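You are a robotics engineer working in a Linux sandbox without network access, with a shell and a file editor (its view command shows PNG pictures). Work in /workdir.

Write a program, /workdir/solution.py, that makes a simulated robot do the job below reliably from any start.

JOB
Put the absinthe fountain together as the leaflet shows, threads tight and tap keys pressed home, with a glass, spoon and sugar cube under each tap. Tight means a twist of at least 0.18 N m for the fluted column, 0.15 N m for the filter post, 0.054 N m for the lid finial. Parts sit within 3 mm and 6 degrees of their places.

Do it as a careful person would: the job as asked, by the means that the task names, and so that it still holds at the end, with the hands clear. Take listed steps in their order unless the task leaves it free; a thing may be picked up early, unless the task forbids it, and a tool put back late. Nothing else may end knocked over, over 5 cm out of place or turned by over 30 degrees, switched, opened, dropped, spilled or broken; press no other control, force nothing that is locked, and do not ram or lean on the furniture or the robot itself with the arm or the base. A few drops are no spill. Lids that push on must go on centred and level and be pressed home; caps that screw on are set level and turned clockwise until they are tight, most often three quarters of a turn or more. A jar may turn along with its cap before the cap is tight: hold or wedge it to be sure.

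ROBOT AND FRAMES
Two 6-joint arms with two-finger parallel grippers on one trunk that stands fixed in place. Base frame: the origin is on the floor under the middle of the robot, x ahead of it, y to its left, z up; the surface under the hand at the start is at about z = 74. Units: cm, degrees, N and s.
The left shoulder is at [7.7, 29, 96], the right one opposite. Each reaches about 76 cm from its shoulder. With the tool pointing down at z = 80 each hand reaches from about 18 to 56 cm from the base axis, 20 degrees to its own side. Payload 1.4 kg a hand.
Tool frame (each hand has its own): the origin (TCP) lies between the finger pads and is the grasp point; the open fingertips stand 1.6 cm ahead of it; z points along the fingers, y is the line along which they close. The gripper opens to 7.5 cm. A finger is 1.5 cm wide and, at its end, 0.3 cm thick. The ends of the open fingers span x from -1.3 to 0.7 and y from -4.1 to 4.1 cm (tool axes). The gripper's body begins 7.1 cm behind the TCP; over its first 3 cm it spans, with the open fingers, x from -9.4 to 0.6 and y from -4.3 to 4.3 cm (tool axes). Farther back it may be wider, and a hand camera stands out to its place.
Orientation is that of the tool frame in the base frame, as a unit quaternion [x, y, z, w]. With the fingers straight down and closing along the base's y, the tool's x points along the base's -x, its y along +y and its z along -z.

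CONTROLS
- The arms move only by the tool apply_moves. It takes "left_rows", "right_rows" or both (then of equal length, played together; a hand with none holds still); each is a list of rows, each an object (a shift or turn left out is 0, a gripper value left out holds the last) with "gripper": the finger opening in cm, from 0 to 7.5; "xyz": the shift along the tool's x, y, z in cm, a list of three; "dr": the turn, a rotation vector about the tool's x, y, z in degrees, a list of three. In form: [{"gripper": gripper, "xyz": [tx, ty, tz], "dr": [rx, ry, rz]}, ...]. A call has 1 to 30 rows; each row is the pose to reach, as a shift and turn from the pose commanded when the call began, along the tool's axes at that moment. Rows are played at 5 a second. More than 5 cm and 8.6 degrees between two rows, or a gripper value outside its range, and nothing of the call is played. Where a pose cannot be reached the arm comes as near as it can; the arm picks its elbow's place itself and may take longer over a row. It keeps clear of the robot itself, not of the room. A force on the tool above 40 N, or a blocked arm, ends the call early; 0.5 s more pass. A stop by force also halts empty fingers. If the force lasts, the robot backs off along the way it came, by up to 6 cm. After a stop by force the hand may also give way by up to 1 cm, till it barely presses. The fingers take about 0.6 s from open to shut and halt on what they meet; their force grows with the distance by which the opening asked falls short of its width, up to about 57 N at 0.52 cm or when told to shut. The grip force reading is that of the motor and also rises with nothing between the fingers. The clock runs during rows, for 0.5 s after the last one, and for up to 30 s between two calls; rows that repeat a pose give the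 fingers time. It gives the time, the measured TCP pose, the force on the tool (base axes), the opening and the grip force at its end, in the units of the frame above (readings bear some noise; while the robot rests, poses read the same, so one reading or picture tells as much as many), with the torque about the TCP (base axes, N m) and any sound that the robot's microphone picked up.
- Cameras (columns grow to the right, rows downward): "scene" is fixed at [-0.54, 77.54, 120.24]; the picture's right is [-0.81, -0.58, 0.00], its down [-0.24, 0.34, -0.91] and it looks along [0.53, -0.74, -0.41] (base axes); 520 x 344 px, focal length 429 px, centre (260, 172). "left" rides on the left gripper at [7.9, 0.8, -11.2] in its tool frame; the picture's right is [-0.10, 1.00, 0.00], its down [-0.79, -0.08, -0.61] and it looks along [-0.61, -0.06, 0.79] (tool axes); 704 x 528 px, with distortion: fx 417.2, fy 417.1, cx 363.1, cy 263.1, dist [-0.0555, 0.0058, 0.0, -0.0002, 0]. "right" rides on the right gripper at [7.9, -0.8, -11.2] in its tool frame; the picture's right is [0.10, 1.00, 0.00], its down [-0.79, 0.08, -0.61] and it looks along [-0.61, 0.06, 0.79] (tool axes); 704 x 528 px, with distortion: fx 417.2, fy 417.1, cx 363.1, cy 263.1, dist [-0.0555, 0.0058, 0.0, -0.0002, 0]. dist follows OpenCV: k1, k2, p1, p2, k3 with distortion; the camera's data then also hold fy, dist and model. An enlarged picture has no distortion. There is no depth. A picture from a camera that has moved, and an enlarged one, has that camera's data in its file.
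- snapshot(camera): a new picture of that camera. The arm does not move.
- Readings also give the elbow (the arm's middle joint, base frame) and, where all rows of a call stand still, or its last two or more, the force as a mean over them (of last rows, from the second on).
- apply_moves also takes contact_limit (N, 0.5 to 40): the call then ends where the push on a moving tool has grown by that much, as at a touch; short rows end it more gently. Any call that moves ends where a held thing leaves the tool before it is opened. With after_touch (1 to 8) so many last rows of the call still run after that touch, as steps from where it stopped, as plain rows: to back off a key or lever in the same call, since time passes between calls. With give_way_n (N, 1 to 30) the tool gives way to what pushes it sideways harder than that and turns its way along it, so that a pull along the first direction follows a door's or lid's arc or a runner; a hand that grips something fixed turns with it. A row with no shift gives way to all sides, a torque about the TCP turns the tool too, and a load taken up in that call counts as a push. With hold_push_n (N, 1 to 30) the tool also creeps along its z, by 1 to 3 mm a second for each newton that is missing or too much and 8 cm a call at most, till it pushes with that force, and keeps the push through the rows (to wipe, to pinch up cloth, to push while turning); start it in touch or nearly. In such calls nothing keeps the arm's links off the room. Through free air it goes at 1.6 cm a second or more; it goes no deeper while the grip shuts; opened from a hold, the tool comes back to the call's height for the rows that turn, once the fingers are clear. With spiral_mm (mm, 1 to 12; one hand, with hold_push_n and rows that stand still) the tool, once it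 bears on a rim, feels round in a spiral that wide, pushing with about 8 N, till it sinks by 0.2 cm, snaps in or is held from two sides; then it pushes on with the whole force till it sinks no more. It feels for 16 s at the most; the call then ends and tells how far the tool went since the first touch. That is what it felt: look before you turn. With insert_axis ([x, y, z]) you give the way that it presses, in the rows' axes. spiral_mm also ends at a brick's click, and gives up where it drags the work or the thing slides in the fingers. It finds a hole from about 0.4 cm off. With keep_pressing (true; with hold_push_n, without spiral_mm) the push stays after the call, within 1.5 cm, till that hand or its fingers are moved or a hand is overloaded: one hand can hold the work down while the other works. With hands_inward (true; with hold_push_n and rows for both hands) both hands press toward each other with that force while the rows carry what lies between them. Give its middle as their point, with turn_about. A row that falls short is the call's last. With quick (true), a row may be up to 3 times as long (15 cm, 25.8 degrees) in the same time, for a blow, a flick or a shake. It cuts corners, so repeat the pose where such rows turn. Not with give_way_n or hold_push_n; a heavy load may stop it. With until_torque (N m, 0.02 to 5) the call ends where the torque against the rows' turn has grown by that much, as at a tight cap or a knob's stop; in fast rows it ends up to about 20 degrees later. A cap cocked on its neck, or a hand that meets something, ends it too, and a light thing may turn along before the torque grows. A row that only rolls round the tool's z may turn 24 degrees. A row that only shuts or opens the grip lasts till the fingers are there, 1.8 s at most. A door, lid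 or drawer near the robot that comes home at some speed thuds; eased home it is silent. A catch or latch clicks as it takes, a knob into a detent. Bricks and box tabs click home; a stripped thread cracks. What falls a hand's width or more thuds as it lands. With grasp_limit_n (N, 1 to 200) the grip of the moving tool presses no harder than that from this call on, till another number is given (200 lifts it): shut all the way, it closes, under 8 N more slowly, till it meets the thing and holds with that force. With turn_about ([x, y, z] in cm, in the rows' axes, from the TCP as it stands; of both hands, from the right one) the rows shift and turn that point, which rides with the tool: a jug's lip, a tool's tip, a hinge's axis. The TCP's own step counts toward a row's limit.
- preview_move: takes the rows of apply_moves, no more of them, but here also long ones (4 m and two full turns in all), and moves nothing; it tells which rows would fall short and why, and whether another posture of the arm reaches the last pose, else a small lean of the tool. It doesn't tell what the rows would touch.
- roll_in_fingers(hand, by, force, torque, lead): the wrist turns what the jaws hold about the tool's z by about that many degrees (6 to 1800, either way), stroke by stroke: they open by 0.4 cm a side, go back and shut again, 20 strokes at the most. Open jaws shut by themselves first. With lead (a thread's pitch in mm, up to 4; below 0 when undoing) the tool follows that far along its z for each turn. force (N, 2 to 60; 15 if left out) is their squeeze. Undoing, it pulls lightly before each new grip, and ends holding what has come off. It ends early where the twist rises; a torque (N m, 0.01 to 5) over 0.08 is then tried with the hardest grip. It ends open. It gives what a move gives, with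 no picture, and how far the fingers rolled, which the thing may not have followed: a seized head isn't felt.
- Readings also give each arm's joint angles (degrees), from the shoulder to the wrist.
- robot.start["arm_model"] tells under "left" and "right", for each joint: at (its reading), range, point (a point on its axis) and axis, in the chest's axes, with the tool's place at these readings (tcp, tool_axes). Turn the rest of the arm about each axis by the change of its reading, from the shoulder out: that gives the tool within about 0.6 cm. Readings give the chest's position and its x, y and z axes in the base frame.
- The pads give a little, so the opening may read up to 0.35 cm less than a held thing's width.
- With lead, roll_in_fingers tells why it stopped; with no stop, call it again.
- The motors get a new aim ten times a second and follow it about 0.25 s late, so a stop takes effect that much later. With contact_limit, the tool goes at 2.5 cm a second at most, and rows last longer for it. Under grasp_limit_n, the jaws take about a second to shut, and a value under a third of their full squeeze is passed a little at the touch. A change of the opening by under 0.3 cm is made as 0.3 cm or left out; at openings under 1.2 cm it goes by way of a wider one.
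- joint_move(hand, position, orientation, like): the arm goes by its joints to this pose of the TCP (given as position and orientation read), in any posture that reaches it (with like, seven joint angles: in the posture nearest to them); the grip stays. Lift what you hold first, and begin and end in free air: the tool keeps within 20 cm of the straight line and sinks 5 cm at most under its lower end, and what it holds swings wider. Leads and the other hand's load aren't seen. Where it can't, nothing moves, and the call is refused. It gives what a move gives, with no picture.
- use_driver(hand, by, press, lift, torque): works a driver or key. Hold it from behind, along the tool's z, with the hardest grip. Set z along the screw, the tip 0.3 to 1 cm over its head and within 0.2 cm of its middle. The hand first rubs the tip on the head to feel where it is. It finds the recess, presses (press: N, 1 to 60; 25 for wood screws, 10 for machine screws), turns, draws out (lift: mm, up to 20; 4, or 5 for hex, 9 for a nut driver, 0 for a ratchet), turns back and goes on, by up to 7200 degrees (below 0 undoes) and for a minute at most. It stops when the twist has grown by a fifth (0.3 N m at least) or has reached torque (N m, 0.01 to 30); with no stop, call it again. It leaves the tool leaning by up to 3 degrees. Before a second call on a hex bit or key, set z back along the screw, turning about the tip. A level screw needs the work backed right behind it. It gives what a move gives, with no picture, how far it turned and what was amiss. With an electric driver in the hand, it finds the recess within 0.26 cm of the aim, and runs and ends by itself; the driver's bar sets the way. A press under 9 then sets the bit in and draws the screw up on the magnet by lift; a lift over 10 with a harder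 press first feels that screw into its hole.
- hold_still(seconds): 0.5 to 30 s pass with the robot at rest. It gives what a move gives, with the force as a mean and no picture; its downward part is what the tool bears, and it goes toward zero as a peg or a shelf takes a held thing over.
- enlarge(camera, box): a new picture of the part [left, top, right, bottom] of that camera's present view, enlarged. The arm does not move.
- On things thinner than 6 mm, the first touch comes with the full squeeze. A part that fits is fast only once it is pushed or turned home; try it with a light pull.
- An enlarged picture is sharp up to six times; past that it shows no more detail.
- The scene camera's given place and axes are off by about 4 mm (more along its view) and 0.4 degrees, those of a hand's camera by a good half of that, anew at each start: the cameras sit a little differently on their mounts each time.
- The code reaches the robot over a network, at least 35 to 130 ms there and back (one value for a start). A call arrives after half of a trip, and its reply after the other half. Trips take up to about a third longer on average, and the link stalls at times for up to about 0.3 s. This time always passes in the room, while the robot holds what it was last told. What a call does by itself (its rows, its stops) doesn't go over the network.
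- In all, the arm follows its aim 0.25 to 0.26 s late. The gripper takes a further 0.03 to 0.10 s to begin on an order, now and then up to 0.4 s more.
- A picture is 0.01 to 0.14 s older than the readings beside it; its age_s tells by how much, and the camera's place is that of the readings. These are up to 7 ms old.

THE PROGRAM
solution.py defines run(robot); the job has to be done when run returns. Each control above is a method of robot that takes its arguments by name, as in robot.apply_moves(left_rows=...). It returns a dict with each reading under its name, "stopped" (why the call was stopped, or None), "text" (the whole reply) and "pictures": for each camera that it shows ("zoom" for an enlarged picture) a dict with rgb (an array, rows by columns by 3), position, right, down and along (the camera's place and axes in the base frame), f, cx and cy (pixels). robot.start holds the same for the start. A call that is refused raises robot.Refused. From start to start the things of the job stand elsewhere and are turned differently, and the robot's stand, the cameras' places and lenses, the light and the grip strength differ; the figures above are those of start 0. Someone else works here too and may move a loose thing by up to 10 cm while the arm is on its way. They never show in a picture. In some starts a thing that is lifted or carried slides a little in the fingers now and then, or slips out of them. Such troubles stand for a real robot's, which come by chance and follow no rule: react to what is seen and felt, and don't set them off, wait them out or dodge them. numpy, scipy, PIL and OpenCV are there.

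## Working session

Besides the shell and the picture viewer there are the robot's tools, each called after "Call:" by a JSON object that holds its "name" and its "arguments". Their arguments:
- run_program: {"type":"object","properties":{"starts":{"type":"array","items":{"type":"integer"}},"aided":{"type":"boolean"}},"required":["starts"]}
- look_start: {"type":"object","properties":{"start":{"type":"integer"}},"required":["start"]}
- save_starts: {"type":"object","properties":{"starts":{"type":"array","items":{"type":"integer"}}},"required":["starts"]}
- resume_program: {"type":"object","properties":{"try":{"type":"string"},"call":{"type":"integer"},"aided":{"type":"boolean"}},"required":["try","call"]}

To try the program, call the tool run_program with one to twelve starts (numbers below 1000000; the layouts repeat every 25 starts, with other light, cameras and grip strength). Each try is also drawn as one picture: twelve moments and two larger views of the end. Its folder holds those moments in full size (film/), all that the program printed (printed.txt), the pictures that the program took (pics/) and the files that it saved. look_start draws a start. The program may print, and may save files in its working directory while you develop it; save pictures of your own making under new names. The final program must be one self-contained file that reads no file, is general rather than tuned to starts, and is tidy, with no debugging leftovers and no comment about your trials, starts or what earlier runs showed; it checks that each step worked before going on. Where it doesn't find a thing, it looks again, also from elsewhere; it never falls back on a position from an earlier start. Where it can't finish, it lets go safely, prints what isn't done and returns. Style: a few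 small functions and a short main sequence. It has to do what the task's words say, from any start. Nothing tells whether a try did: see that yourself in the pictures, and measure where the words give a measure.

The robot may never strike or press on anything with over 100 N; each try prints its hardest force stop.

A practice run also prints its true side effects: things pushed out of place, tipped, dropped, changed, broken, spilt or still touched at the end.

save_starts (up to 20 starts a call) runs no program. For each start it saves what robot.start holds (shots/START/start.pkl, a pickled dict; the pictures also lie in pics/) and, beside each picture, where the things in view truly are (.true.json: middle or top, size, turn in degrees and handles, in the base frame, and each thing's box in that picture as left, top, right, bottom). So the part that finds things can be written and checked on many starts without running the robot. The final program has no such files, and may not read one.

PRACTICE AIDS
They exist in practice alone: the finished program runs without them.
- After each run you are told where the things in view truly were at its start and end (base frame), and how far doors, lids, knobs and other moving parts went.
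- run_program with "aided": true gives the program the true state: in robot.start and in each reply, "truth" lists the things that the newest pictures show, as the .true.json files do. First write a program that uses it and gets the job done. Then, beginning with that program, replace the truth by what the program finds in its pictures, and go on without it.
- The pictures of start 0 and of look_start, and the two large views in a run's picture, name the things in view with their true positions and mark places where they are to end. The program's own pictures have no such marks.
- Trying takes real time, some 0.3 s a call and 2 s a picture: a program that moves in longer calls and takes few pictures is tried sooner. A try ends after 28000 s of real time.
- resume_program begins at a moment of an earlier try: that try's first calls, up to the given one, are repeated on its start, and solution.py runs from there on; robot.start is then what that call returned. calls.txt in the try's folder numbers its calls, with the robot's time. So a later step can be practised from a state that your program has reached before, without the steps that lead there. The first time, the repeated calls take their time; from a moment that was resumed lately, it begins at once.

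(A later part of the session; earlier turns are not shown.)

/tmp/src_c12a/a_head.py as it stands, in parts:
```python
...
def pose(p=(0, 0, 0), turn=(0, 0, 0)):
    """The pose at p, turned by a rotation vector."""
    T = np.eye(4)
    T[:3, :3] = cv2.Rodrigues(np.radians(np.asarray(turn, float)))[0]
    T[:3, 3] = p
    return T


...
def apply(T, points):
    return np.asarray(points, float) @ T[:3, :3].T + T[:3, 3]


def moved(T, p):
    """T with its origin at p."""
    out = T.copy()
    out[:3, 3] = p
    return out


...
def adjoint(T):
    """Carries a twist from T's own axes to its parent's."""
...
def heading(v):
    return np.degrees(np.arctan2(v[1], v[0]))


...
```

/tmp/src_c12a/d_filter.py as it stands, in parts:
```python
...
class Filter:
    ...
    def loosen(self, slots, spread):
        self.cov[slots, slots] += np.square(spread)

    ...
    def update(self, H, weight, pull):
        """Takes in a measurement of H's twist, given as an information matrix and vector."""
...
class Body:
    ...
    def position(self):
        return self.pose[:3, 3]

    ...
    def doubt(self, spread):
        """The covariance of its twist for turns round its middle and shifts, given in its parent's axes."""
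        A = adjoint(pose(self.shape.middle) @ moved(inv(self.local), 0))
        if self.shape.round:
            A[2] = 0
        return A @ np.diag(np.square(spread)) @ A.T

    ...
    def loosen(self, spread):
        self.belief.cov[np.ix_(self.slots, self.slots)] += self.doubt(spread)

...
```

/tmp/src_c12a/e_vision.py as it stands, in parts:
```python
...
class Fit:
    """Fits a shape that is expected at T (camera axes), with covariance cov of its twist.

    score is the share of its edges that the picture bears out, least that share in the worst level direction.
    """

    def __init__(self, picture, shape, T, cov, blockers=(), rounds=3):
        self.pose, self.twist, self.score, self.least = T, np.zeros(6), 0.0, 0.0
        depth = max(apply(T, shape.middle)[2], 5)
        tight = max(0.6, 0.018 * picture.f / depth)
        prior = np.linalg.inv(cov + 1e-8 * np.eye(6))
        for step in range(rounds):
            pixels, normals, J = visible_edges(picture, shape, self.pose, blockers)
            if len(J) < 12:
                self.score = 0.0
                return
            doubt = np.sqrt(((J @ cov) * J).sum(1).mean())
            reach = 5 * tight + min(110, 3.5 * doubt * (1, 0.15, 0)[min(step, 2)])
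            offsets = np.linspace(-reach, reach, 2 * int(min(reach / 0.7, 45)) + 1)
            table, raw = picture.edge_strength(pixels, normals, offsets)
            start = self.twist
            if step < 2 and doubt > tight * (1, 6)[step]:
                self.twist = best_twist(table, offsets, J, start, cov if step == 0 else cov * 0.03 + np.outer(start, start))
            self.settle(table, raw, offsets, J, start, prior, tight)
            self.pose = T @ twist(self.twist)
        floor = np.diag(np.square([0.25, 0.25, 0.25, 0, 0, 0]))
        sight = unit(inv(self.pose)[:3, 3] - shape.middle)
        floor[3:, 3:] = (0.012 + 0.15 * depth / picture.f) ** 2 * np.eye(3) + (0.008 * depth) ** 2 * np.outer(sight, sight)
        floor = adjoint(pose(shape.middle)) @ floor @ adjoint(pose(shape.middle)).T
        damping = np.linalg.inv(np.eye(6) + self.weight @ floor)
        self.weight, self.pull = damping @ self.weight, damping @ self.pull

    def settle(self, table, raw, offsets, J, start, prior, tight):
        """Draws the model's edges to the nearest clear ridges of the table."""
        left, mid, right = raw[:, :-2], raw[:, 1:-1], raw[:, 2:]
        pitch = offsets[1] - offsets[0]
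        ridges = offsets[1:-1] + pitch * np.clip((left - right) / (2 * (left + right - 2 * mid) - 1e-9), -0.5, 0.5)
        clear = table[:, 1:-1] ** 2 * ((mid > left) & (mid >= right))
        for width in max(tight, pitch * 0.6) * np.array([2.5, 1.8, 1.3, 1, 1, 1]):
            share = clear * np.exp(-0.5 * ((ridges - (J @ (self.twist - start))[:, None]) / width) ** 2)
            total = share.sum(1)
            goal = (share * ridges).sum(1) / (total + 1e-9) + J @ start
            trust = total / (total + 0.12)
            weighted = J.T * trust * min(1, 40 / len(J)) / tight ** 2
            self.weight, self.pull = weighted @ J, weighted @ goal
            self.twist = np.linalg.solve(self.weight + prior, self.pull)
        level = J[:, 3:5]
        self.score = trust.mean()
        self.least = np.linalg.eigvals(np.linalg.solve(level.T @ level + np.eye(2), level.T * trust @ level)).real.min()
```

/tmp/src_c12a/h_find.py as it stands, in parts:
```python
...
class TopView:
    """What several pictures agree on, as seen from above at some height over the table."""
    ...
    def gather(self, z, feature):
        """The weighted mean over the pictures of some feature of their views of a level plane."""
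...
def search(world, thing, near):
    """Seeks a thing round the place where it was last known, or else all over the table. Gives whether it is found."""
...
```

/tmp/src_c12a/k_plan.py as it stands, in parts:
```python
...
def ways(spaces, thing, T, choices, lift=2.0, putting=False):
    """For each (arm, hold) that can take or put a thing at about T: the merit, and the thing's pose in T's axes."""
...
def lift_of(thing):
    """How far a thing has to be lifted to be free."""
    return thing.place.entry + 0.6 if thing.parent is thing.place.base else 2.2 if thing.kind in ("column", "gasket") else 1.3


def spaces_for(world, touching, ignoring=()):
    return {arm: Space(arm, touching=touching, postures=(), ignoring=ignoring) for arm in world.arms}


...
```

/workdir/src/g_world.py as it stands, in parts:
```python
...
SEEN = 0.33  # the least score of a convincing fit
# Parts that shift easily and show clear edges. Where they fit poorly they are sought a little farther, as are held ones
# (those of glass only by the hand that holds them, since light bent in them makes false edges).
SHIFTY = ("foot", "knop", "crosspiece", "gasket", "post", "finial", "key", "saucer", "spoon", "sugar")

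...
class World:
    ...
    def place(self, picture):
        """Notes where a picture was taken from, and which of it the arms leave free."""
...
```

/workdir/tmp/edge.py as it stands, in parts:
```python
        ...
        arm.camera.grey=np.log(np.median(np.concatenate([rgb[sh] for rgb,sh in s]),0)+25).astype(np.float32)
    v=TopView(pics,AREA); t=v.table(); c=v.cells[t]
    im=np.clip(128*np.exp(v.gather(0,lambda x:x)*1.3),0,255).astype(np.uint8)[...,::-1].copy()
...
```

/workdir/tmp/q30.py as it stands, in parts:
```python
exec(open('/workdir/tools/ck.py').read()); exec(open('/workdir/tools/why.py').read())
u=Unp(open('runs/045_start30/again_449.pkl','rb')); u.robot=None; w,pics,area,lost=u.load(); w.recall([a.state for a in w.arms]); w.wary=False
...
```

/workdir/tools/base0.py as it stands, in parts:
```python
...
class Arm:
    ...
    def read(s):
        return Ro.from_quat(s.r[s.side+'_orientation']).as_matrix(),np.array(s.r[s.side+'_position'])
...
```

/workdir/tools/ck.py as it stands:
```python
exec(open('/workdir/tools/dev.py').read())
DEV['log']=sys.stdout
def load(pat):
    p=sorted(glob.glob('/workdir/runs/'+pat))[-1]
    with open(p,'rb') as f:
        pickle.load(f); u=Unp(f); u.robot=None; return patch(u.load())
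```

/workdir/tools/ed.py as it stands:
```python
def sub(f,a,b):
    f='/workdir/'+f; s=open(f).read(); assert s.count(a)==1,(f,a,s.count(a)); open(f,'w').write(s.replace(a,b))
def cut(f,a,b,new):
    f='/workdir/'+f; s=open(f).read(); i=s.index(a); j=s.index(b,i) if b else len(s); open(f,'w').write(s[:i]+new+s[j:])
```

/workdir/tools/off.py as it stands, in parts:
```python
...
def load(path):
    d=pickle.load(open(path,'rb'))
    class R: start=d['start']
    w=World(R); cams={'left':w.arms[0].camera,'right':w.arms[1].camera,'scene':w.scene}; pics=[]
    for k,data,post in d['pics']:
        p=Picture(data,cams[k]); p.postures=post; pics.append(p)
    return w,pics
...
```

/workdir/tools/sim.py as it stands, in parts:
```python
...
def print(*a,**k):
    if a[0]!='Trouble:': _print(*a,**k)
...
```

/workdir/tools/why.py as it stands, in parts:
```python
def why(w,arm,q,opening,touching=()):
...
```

View /workdir/tmp/m.png

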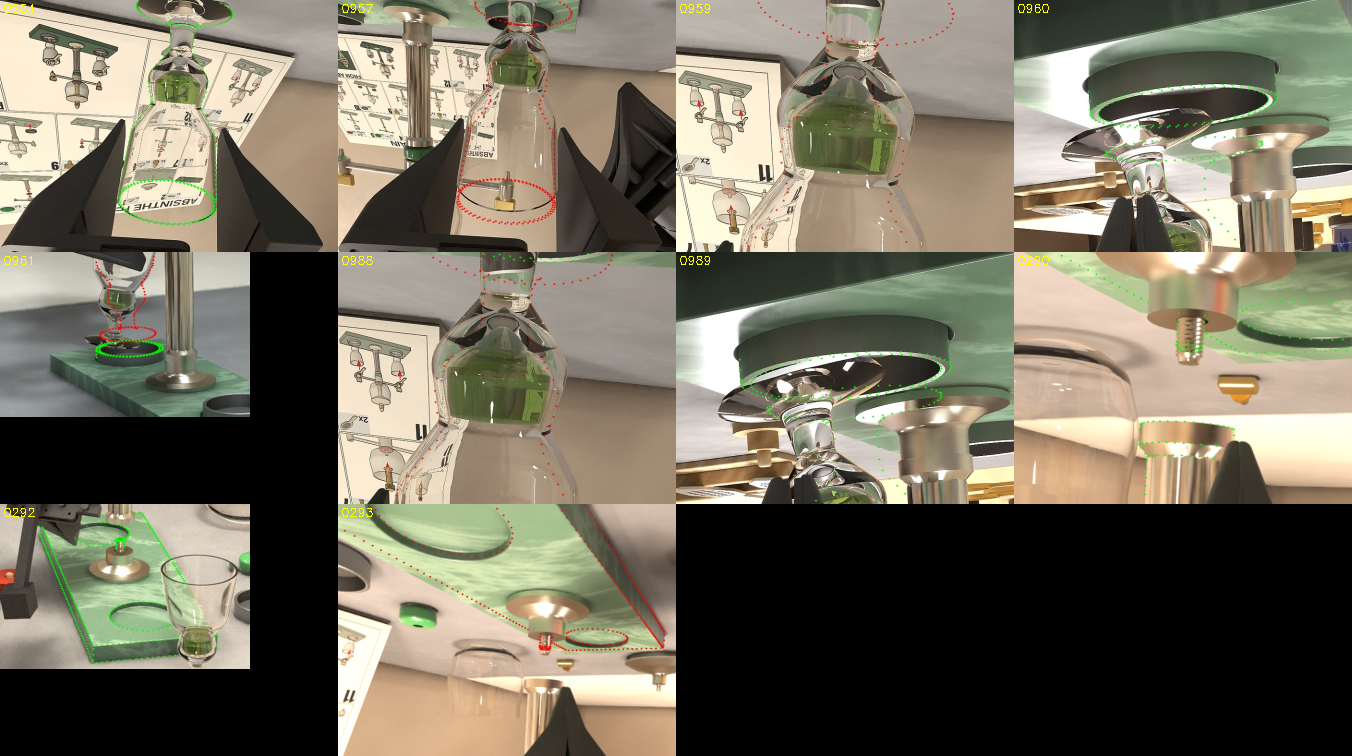

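```bash
cd /workdir; cat src/d_filter.py; for f in $(grep -l "fountain has been moved" runs/04[1-6]*/log.txt); do echo $f; grep -B7 -m1 "fountain has been moved" $f | grep "plinth" | tail -3 | cut -c1-60; done
```

```text
# ---------------------------------------------------------------- what the robot believes

class Filter:
    """The joint uncertainty of all estimates. Each member owns some numbers and corrects itself."""

    def __init__(self):
        self.members, self.cov = [], np.zeros((0, 0))

    def add(self, member, spread):
        n = len(self.cov)
        member.slots = np.arange(n, n + len(spread))
        self.members.append(member)
        self.cov = np.pad(self.cov, (0, len(spread)))
        self.reset(member.slots, spread)

    def reset(self, slots, spread):
        """Forgets what was known of some numbers; spread holds deviations or a covariance."""
        self.cov[slots, :] = self.cov[:, slots] = 0
        self.cov[np.ix_(slots, slots)] = np.diag(np.square(spread)) if np.ndim(spread) == 1 else spread

    def loosen(self, slots, spread):
        self.cov[slots, slots] += np.square(spread)

    def relative(self, body, base):
        """body's pose in base's axes, and how its twist depends on the filter's numbers."""
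        T, H = body.pose, np.zeros((6, len(self.cov)))
        for member, sign in ((body, 1), (base, -1)):
            while member is not None:
                H[:, member.slots] += sign * member.jacobian()
                member = member.parent
        return (T if base is None else inv(base.pose) @ T), adjoint(inv(T)) @ H

    def update(self, H, weight, pull):
        """Takes in a measurement of H's twist, given as an information matrix and vector."""
        PH = self.cov @ H.T
        gain = PH @ np.linalg.inv(np.eye(len(H)) + weight @ H @ PH)
        self.cov -= gain @ weight @ PH.T
        self.cov = (self.cov + self.cov.T) / 2
        step = gain @ pull
        for member in self.members:
            member.correct(step[member.slots])


class Body:
    """A part or a camera, at a pose relative to what carries it."""

    def __init__(self, belief, kind, local, spread, parent=None):
        self.belief, self.kind, self.shape = belief, kind, SHAPES.get(kind)
        self.local, self.parent, self.steps, self.mishaps = local, parent, 0, 0
        belief.add(self, spread)

    @property
    def pose(self):
        return self.local if self.parent is None else self.parent.pose @ self.local

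    @property
    def position(self):
        return self.pose[:3, 3]

    @property
    def centre(self):
        return apply(self.pose, self.shape.middle)

    def jacobian(self):
        return adjoint(self.pose)

    def correct(self, step):
        self.local = self.local @ twist(step)

    def doubt(self, spread):
        """The covariance of its twist for turns round its middle and shifts, given in its parent's axes."""
        A = adjoint(pose(self.shape.middle) @ moved(inv(self.local), 0))
        if self.shape.round:
            A[2] = 0
        return A @ np.diag(np.square(spread)) @ A.T

    def put(self, parent, local, spread):
        """From now on it rides on parent, about there."""
        self.parent, self.local = parent, local
        self.belief.reset(self.slots, self.doubt(spread))

    def loosen(self, spread):
        self.belief.cov[np.ix_(self.slots, self.slots)] += self.doubt(spread)

    def hand_over(self, parent):
        """From now on it rides on parent, where it is believed to be."""
        self.local, H = self.belief.relative(self, parent)
        self.parent, F = parent, np.eye(len(self.belief.cov))
        F[self.slots] = H
        self.belief.cov = F @ self.belief.cov @ F.T


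class Joints:
    """An arm's true posture, and so its tool's pose: the readings plus fixed offsets, sag and play."""

    OFFSETS = np.array([0.6, 0.5, 0.5, 3.5, 3.5, 3.5])
    PLAY = np.array([0.06, 0.04, 0.04, 0.07, 0.1, 0.1])
    SAG = np.array([0, 0.045, 0.035, 0.28, 0.6, 0.5])
    BACKLASH = np.array([0.1, 0, 0, 0, 0, 0])

    def __init__(self, belief, side, shoulder):
        self.belief, self.side, self.parent = belief, side, shoulder
        self.offsets, self.play, self.lag, self.read = np.zeros(6), np.zeros(6), np.zeros(6), HOME_ANGLES
        belief.add(self, np.r_[self.OFFSETS, self.PLAY])

    def sense(self, read, torques=0):
        """Takes new readings. The play of a joint is forgotten as far as it has moved."""
        kept, slots = np.exp(-abs(read - self.read) / 4), self.slots[6:]
        self.belief.cov[slots, :] *= kept[:, None]
        self.belief.cov[:, slots] *= kept
        self.belief.loosen(slots, self.PLAY * np.sqrt(1 - kept ** 2))
        self.lag = np.clip(self.lag + self.read - read, -self.BACKLASH, self.BACKLASH)
        self.read, self.play, self.torques = read, self.play * kept, torques
        self.sag = self.sag_at(read)
        self.correct(np.zeros(12))

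    def sag_at(self, q):
        return self.SAG * (gravity_torques(self.side, q) + self.torques)

    def correct(self, step):
        self.offsets, self.play = self.offsets + step[:6], self.play + step[6:]
        self.angles = self.read + self.offsets + self.sag + self.play + self.lag
        self.frames = links(self.side, self.angles)

    def reading_for(self, q):
        """What the joints will read when they truly stand at q."""
        return q - self.offsets - self.sag_at(q) - self.play * np.exp(-abs(q - self.angles) / 4) - self.lag

    @property
    def pose(self):
        return self.parent.pose @ self.frames[-1] @ HOME_TOOL

    def jacobian(self):
        points, axes = joint_lines(self.side, self.frames)
        return adjoint(self.parent.pose) @ np.tile(np.r_[axes.T, np.radians(np.cross(points, axes)).T], 2)
runs/046_start59/log.txt
[291]   see scene plinth 0.43/0.39 n=164 shift [-0.    0.   
[292]   see scene plinth 0.47/0.42 n=283 shift [-0.    0.01 
[293]   see right plinth 0.27/0.19 n=260 shift [-0.01  0.   
runs/046_start62/log.txt
[71]   see scene plinth 0.08/0.03 n=355 shift [-0.01 -0.04 -
[72]   see left plinth 0.08/0.05 n=210 shift [ 0.03 -0.02 -0
[73]   see right plinth 0.17/0.08 n=292 shift [-0.13 -0.07  
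```

```bash
cd /workdir; cat tools/why.py; cat > tmp/q50.py <<'E'
exec(open('/workdir/tools/why.py').read())
w=load('046_start50/ck_spoon_1170*')
s=w.loose[0]; print(s.kind,s.position,heading(s.pose[:3,0]),[ (t.kind,np.round(t.position,1)) for t in w.things if t.kind in('spoon','glass','sugar','plinth','stand','rack')])
ch=list(itertools.product(w.arms,HOLDS['sugar']))
f=ways(spaces_for(w,[s]),s,s.pose,ch,lift_of(s)); print('start',len(f),sorted([(round(v[0],1),k[0].name,k[1].use) for k,v in f.items()])[-5:])
g=s.place
e=ways(spaces_for(w,[s,g.base]),s,g.pose,[k for k in ch if k[1].use=='fit'],.5,True); print('end',len(e),sorted([(round(v[0],1),k[0].name) for k,v in e.items()])[-5:])
w=load('046_start50/ck_stock*')
for s in w.parts[-2:]:
    earlier = w.loose[:w.loose.index(s)]; was=[(t.parent,t.local) for t in earlier]
    for t in earlier: t.parent,t.local=t.place.base,t.place.seat
    sp=spaces_for(w,[s],[t for t in w.loose if t not in earlier+[s]]); ch=list(itertools.product(w.arms,HOLDS['sugar']))
    f=ways(sp,s,s.pose,ch); print(s.position,len(f),sorted([(round(v[0]+k[1].cost/2,1),k[0].name,k[1].use,round(k[1].cost,1)) for k,v in f.items()])[-5:])
    for t,(p,l) in zip(earlier,was): t.parent,t.local=p,l
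E
python3 tmp/q50.py
```

```text
def why(w,arm,q,opening,touching=()):
    fr=arm.shoulder.pose@links(arm.side,q); T=fr[-1]@HOME_TOOL; res=[]
    fing=np.concatenate([(FINGER_BALLS+(0,opening/2,0,0))*(1,s,1,1) for s in(1,-1)])
    G=dict(fing=(T,fing),palm=(T,PALM_BALLS),l2=(fr[2],LINK_BALLS[2]),l3=(fr[3],LINK_BALLS[3]))
    if arm.held: G['load']=(T,np.pad(apply(arm.held.local,arm.held.shape.cloud),((0,0),(0,1))))
    for n,(X,b) in G.items():
        P=apply(X,b[:,:3])
        for t in w.things:
            if t is arm.held or t in touching and n in('fing','load'): continue
            res.append(((cKDTree(apply(t.pose,t.shape.cloud)).query(P)[0]-b[:,3]).min(),n,t.kind))
        res.append(((cKDTree(np.concatenate([apply(a.shoulder.pose,MOUNT.cloud) for a in w.arms])).query(P)[0]-b[:,3]).min(),n,'mount'))
        res.append(((cKDTree(np.concatenate([apply(X,s.cloud) for s,X in arm.other.bodywork()])).query(P)[0]-b[:,3]).min(),n,'other'))
        res+=[((SLAB.gap(P)+.5-b[:,3]).min(),n,'slab'),((TRUNK.gap(P)-b[:,3]).min(),n,'trunk')]
        if n not in('fing','load'): res.append(((P[:,2]-TABLE-b[:,3]).min(),n,'table'))
    res.append((SLAB.gap(apply(arm.origin@forward(arm.side,q-arm.tool.offsets),np.r_[fing,PALM_BALLS][:,:3])).min()-.7,'hand','guard'))
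    return ' '.join('%s-%s %.1f'%(n,k,d) for d,n,k in sorted(res)[:3])
def explain(w,th,T,base=None,last=False,n=3):
    res=[]
    for arm in w.arms:
        sp=Space(arm,touching=[th,base or th.parent],postures=())
        for hold in HOLDS[th.kind]:
            if last and hold.use!='fit': continue
            for turn in range(0,360,PERIODS.get(th.kind,8)):
                op=hold.width+.9 if last else hold.opening; X=over_table((ground(th.shape,T) if hold.use=='grab' else T@spin(turn))@hold.pose,op)
                Xs=[X,hold.away(X),rise(th.place.entry+.5 if last else lift_of(th))@X]; q=arm.postures(np.array(Xs)); sl=arm.slack(q)
                if sl.min()>1: r=[sp.room(a,[o]) for a,o in zip(q,(op,op,hold.width))]; k=np.argmin(r); res.append((min(r),sl.min(),arm,Xs[k],q[k],hold,k,op))
                elif sl.min()>-12: k=sl.argmin(); res.append((-1+sl.min()/10,sl.min(),arm,Xs[k],q[k],hold,k,op))
                if hold.use=='grab': break
    print(th.kind,T[:3,3],'head %.0f'%heading(ground(th.shape,T)[:3,0]))
    for r,sl,arm,X,q,hold,k,op in sorted(res,key=lambda x:-x[0])[:n]:
        print('   ',arm.name,hold.use,'k%d pitch %.0f head %.0f slack %.0f room %.2f'%(k,np.degrees(np.arcsin(-X[2,2])),heading(X[:,2]),sl,r),q.round(),why(w,arm,q,op,[th,base or th.parent]))
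def draw(w,name,extra=()):
    ims=[]
    pts=[(apply(t.pose,t.shape.cloud),(90,90,90)) for t in w.things]+[(SLAB.surface(2),(200,200,200))]
    for a,col in zip(w.arms,((255,0,0),(0,0,255))): pts+=[(apply(T,s.cloud),col) for s,T in a.bodywork()]
    for a,q in extra: pts+=[(apply(T,s.cloud),(0,160,0)) for s,T in a.bodywork(q)]
    for f,size in((lambda p:np.c_[50-p[:,1],85-p[:,0]],(510,660)),(lambda p:np.c_[p[:,0],135-p[:,2]],(390,510))):
        im=np.full((*size,3),255,np.uint8)
        for P,col in pts:
            u=(f(P)*6).astype(int); u=u[(u>=0).all(1)&(u<size[::-1]).all(1)]; im[u[:,1],u[:,0]]=col
        ims.append(im)
    cv2.imwrite(name,hcat(ims))Traceback (most recent call last):
  File "/workdir/tmp/q50.py", line 2, in <module>
    w=load('046_start50/ck_spoon_1170*')
      ^^^^
NameError: name 'load' is not defined. Did you mean: 'float'?
```

```bash
cd /workdir; sed -i "1i exec(open('/workdir/tools/ck.py').read())" tmp/q50.py; python3 tmp/q50.py
```

```text
spoon [53.24 -2.3  85.96] -179.55172148418734 [('plinth', array([53.2,  7.7, 74. ])), ('rack', array([35.9, 34.6, 74. ])), ('spoon', array([53.2, -2.3, 86. ])), ('spoon', array([53.1, 17.6, 86. ])), ('stand', array([41.6, -0.5, 74. ])), ('sugar', array([43.8, 16.1, 74. ])), ('sugar', array([ 32. , -14.1,  74. ])), ('glass', array([53.2, -2.3, 75.5])), ('glass', array([53.1, 17.7, 75.5]))]
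start 0 []
end 0 []
[43.85 16.1  73.99] 8 [(np.float64(-1.5), 'left', 'grab', 2.2), (np.float64(-1.4), 'right', 'fit', 0.0), (np.float64(-1.3), 'right', 'grab', 2.2), (np.float64(-1.3), 'right', 'grab', 2.2), (np.float64(-0.9), 'right', 'grab', 2.2)]
[65.15 12.59 73.95] 0 []
```

```bash
cd /workdir; python3 - <<'E'
import re,glob
for d in sorted(glob.glob('runs/046_start*')):
    L=open(d+'/log.txt').read().splitlines(); on=False; out=[]; tq=[]; lid=None
    for l in L:
        if re.search(r'CHECKPOINT finial$',l): on=True
        if 'CHECKPOINT finialdone' in l: on=False
        m=re.search(r"YAW.*'lid': (-?[\d.]+)",l)
        if m:
            y=float(m.group(1))
            if on and lid is not None and abs((y-lid+180)%360-180)>2: tq.append('L%d'%((y-lid+180)%360-180))
            lid=y
        if not on: continue
        m=re.search(r"TORQUE \[\('\w+', (-?[\d.]+)\)\] (None|stopped in row (\d+).*?(blocked|torque))",l)
        if m and m.group(3): tq.append(m.group(4)[0]+m.group(3))
        m=re.search(r"stroke Tz \d h (-?[\d.]+)",l)
        if m: out.append('%.0f'%(100*float(m.group(1)))+(str(tq).replace("'","").replace(' ','') if tq else '')); tq=[]
        m=re.search(r"plan_strokes (\w)\w+ pitch (\S+)",l)
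        if m: out.append('<%s%s>'%m.groups())
    print(d[-2:],' '.join(out))
E
grep -E "STRESS|skew|YAW.*cross" runs/046_start52/log.txt | head -24 | cut -c1-70 | tr '\n' ';'; echo; grep -E "STRESS|skew|YAW.*cross" runs/046_start56/log.txt | head -30 | cut -c1-70| tr '\n' ';'
```

```text
50 <l18> 31 28 25 <r18> <l14> <l-0> <l22> <r22> <l26> 4[b21,b18,b20,b18,b22,b17] 1 -0 0[L-46] 0[L-6,t3] 1[L-22] 1[t2]
51 <r14> 26 23 20 <r14> <r18> <r-0> <r14> <r-10> <r36> 14[b21,b21,b21,b18,L3,b21,b19] 12 10 8 6[t25] 6[t3]
52 <l22> 28 25 22 <r14> <l8> <r-0> <l33> 15[b22,b20,b18,b18] 12 9 2 0[t10] 4[t2]
53 
55 <l22> 28 24 20 17 13 10 2 0 0[L-46] 0[L-31,t14] 1[L-10,t20]
56 <r26> 29 26 22 <r22> <r8> <r26> <r40> 15[b22,b22,L-4,b17,b22] 12 9 2 1[t9] 3[L-9] 3[t2]
57 <r14> <l26> 26[L-5,b19] 22 19 15 11 8 4 1 1[t3] 1[t3]
59 
60 <r18> 29 26 23 19 16 13 <l18> <l18> 8[b21,b21] <l40> 4[b21] 4[t3] 6[t3]
61 <r14> 32[t18] 33 30 27 23 20 17 <l8> <r14> <r14> <r8> <r22> <r8> <r-10> 6[b20,L-3,b20,b20,b19,b16,L-15,b19,L-6,t4] 5[L-6] <r18> 2[L-46,t16] 2[L-18] 1[L-8,t4]
62 <l18> 28 25 22 <l26> <r14> <l30> 14[L3,b21,b22,b19] 11 8 1 -0[L-14] 3[t3] 4[t12]
63 
[214] YAW {'crosspiece': -83.0};[219] YAW {'crosspiece': -84.0};[342] STRESS skew;[345] skew 5.46;[357] skew 5.23;[358] YAW {'crosspiece': -89.0};[361] skew -0.00;[448] YAW {'crosspiece': -90.0};[642] YAW {'crosspiece': -91.0, 'lid': -135.0};[705] YAW {'crosspiece': -90.0};
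[92] YAW {'crosspiece': -169.0};[277] YAW {'crosspiece': 85.0};[456] STRESS skew;[459] skew -6.04;[475] skew -5.88;[476] YAW {'crosspiece': 90.0};[479] skew -0.24;[555] YAW {'crosspiece': 89.0};[792] YAW {'crosspiece': 88.0, 'lid': -130.0, 'column': 180.0};[974] YAW {'crosspiece': 89.0, 'lid': -132.0, 'column': -179.0};[975] YAW {'crosspiece': 88.0, 'lid': -133.0, 'column': -180.0};
```

```bash
cd /workdir; cp -r src /tmp/src_c13a; python3 - <<'E'
s=open('tmp/edge.py').read()
a=s.index("    v=TopView"); 
s=s[:a]+'''    v=TopView(pics,AREA); r,g,b=v.gather(0,lambda x:x).transpose(2,0,1); cols=abs(v.cells[0,:,1]-pl.position[1])<30; x=v.cells[:,0,0]
    w2=load(run+'/ck_stock*'); P=np.concatenate([apply(t.pose,t.shape.cloud) for t in w2.things])
    prof=np.median(g[:,cols],1); low=x[(prof<-0.35)&(x<pl.position[0]-7)]; e=low.max() if len(low) else 12
    k=np.searchsorted(x,e)
    print(run,'edge %.1f things %.1f plinth %.1f'%(e,P[:,0].min(),pl.position[0]),np.round(prof[np.clip(k+np.array([-15,-10,-5,-2,0,2,5,10,15,25]),0,None)],2),flush=True)
'''
open('tmp/edge2.py','w').write(s)
E
python3 tmp/edge2.py $(cd runs; ls -d 046_* 045_start{4,14,15,19} 041_start{16,17,18})
```

```text
041_start16 edge 17.2 things 17.7 plinth 43.6 [-0.54 -0.55 -0.58 -0.6  -0.55 -0.21 -0.15 -0.1  -0.09 -0.12]
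041_start17 edge 17.6 things 19.2 plinth 43.3 [-0.52 -0.5  -0.51 -0.57 -0.4  -0.15 -0.12 -0.12 -0.12 -0.11]
041_start18 edge 23.8 things 25.9 plinth 49.3 [-0.78 -0.82 -0.83 -0.8  -0.53 -0.09 -0.06 -0.06 -0.07 -0.15]
045_start14 edge 18.2 things 16.4 plinth 41.7 [-0.43 -0.38 -0.39 -0.4  -0.37 -0.23 -0.1  -0.08 -0.07 -0.07]
045_start15 edge 22.0 things 16.7 plinth 42.5 [-0.11 -0.12 -0.15 -0.29 -0.37 -0.21 -0.02  0.   -0.03 -0.  ]
045_start19 edge 18.2 things 21.0 plinth 43.9 [-0.51 -0.52 -0.56 -0.63 -0.44 -0.15 -0.09 -0.09 -0.12 -0.13]
045_start4 edge 17.0 things 14.9 plinth 38.7 [-0.5  -0.41 -0.44 -0.37 -0.38 -0.27 -0.26 -0.06 -0.02 -0.07]
046_start50 edge 27.4 things 29.3 plinth 53.2 [-0.84 -0.85 -0.83 -0.74 -0.59 -0.12  0.04  0.03 -0.01 -0.02]
046_start51 edge 23.4 things 22.2 plinth 60.1 [-0.71 -0.71 -0.71 -0.76 -0.66 -0.15 -0.08 -0.08 -0.1  -0.11]
046_start52 edge 23.2 things 25.5 plinth 48.9 [-0.7  -0.78 -0.8  -0.78 -0.69 -0.12 -0.08 -0.09 -0.11 -0.02]
046_start53 edge 23.6 things 23.5 plinth 48.6 [-0.78 -0.84 -0.81 -0.84 -0.76 -0.14 -0.09 -0.1  -0.11 -0.01]
046_start55 edge 16.8 things 18.4 plinth 42.3 [-0.54 -0.54 -0.59 -0.61 -0.48 -0.18 -0.12 -0.09 -0.1  -0.15]
046_start56 edge 17.6 things 15.9 plinth 39.1 [-0.49 -0.39 -0.47 -0.41 -0.42 -0.31 -0.2  -0.1  -0.04  0.01]
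046_start57 edge 18.2 things 14.4 plinth 44.0 [-0.54 -0.55 -0.58 -0.59 -0.6  -0.17 -0.12 -0.09 -0.1  -0.14]
046_start59 edge 29.6 things 30.6 plinth 54.9 [-0.93 -0.94 -0.88 -0.52 -0.42 -0.08 -0.02 -0.03 -0.03 -0.02]
046_start60 edge 22.2 things 24.0 plinth 46.3 [-0.65 -0.7  -0.76 -0.81 -0.45 -0.14 -0.09 -0.11 -0.1  -0.02]
046_start61 edge 28.6 things 30.0 plinth 59.7 [-0.86 -0.84 -0.88 -0.73 -0.57 -0.11  0.03  0.03  0.01 -0.07]
046_start62 edge 22.6 things 23.7 plinth 48.3 [-0.73 -0.8  -0.8  -0.82 -0.71 -0.15 -0.09 -0.11 -0.15 -0.04]
046_start63 edge 27.6 things 26.3 plinth 55.9 [-0.79 -0.84 -0.77 -0.66 -0.43 -0.09 -0.05 -0.04 -0.02  0.01]
```

```bash
cd /workdir; cat tools/ed.py; python3 - <<'E'
exec(open('tools/ed.py').read())
# --- filter
sub('src/d_filter.py','''    def relative(self, body, base):''','''    def save(self):
        return self.cov.copy(), [dict(vars(member)) for member in self.members]

    def restore(self, saved):
        self.cov = saved[0].copy()
        for member, state in zip(self.members, saved[1]):
            vars(member).update(state)

    def relative(self, body, base):''')
sub('src/d_filter.py','''    def doubt(self, spread):
        """The covariance of its twist for turns round its middle and shifts, given in its parent's axes."""
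        A = adjoint(pose(self.shape.middle) @ moved(inv(self.local), 0))''','''    def doubt(self, spread, pivot=None):
        """The covariance of its twist for turns round a pivot (None: its middle) and shifts, given in its parent's axes."""
        A = adjoint(pose(self.shape.middle if pivot is None else apply(inv(self.local), pivot)) @ moved(inv(self.local), 0))''')
sub('src/d_filter.py','''    def loosen(self, spread):
        self.belief.cov[np.ix_(self.slots, self.slots)] += self.doubt(spread)''','''    def loosen(self, spread, pivot=None):
        self.belief.cov[np.ix_(self.slots, self.slots)] += self.doubt(spread, pivot)''')
# --- vision
sub('src/e_vision.py','''    score is the share of its edges that the picture bears out, least that share in the worst level direction.''',
'''    Of its edge points, count are in view; score is the share of them that the picture bears out, and least is that
    share in the worst level direction.''')
sub('src/e_vision.py','''self.pose, self.twist, self.score, self.least = T, np.zeros(6), 0.0, 0.0''','''self.pose, self.twist, self.count, self.score, self.least = T, np.zeros(6), 0, 0.0, 0.0''')
sub('src/e_vision.py','''                self.score = 0.0
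''','''                self.count, self.score = 0, 0.0
''')
sub('src/e_vision.py','''        self.score = trust.mean()''','''        self.count, self.score = len(J), trust.mean()''')
# --- world
cut('src/g_world.py','# Parts that shift easily','SHIFTY = ','''# How far a held part may slide, or swing round the fingertips; how far a loose one with clear edges may shift.
SLIDES = [([3, 4, 3, 0.45, 0.2, 0.45], None), ([2, 10, 2, 0.4, 0.15, 0.4], 0.8 * UP)]
SHIFTS = [([0.5, 0.5, 4, 0.25, 0.25, 0.1], None)]
''')
print(open('src/g_world.py').read()[600:1500])
E
```

```text
def sub(f,a,b):
    f='/workdir/'+f; s=open(f).read(); assert s.count(a)==1,(f,a,s.count(a)); open(f,'w').write(s.replace(a,b))
def cut(f,a,b,new):
    f='/workdir/'+f; s=open(f).read(); i=s.index(a); j=s.index(b,i) if b else len(s); open(f,'w').write(s[:i]+new+s[j:])
 80, -25), (36, 28, 100, 60, 88, -25),
          (20, 36, 100, -30, 80, 0), (32, 44, 100, -75, 88, -25)]
PARKED = (24, 42, 103, 20, 78, 0)
SEEN = 0.33  # the least score of a convincing fit
# How far a held part may slide, or swing round the fingertips; how far a loose one with clear edges may shift.
SLIDES = [([3, 4, 3, 0.45, 0.2, 0.45], None), ([2, 10, 2, 0.4, 0.15, 0.4], 0.8 * UP)]
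SHIFTS = [([0.5, 0.5, 4, 0.25, 0.25, 0.1], None)]
SHIFTY = ("foot", "knop", "crosspiece", "gasket", "post", "finial", "key", "saucer", "spoon", "sugar")


def mirrored(side, x, y, z, yaw, pitch, roll):
    return aimed((x, side * y, z), side * yaw, pitch, side * roll)


def lookouts(arm, point, slopes, distances):
    """Tool poses in reach from which the hand's camera looks at a point."""
    poses = []
    for yaw, slope, far in itertools.product(range(-120, 121, 15), slopes, distances):
        T = aimed
```

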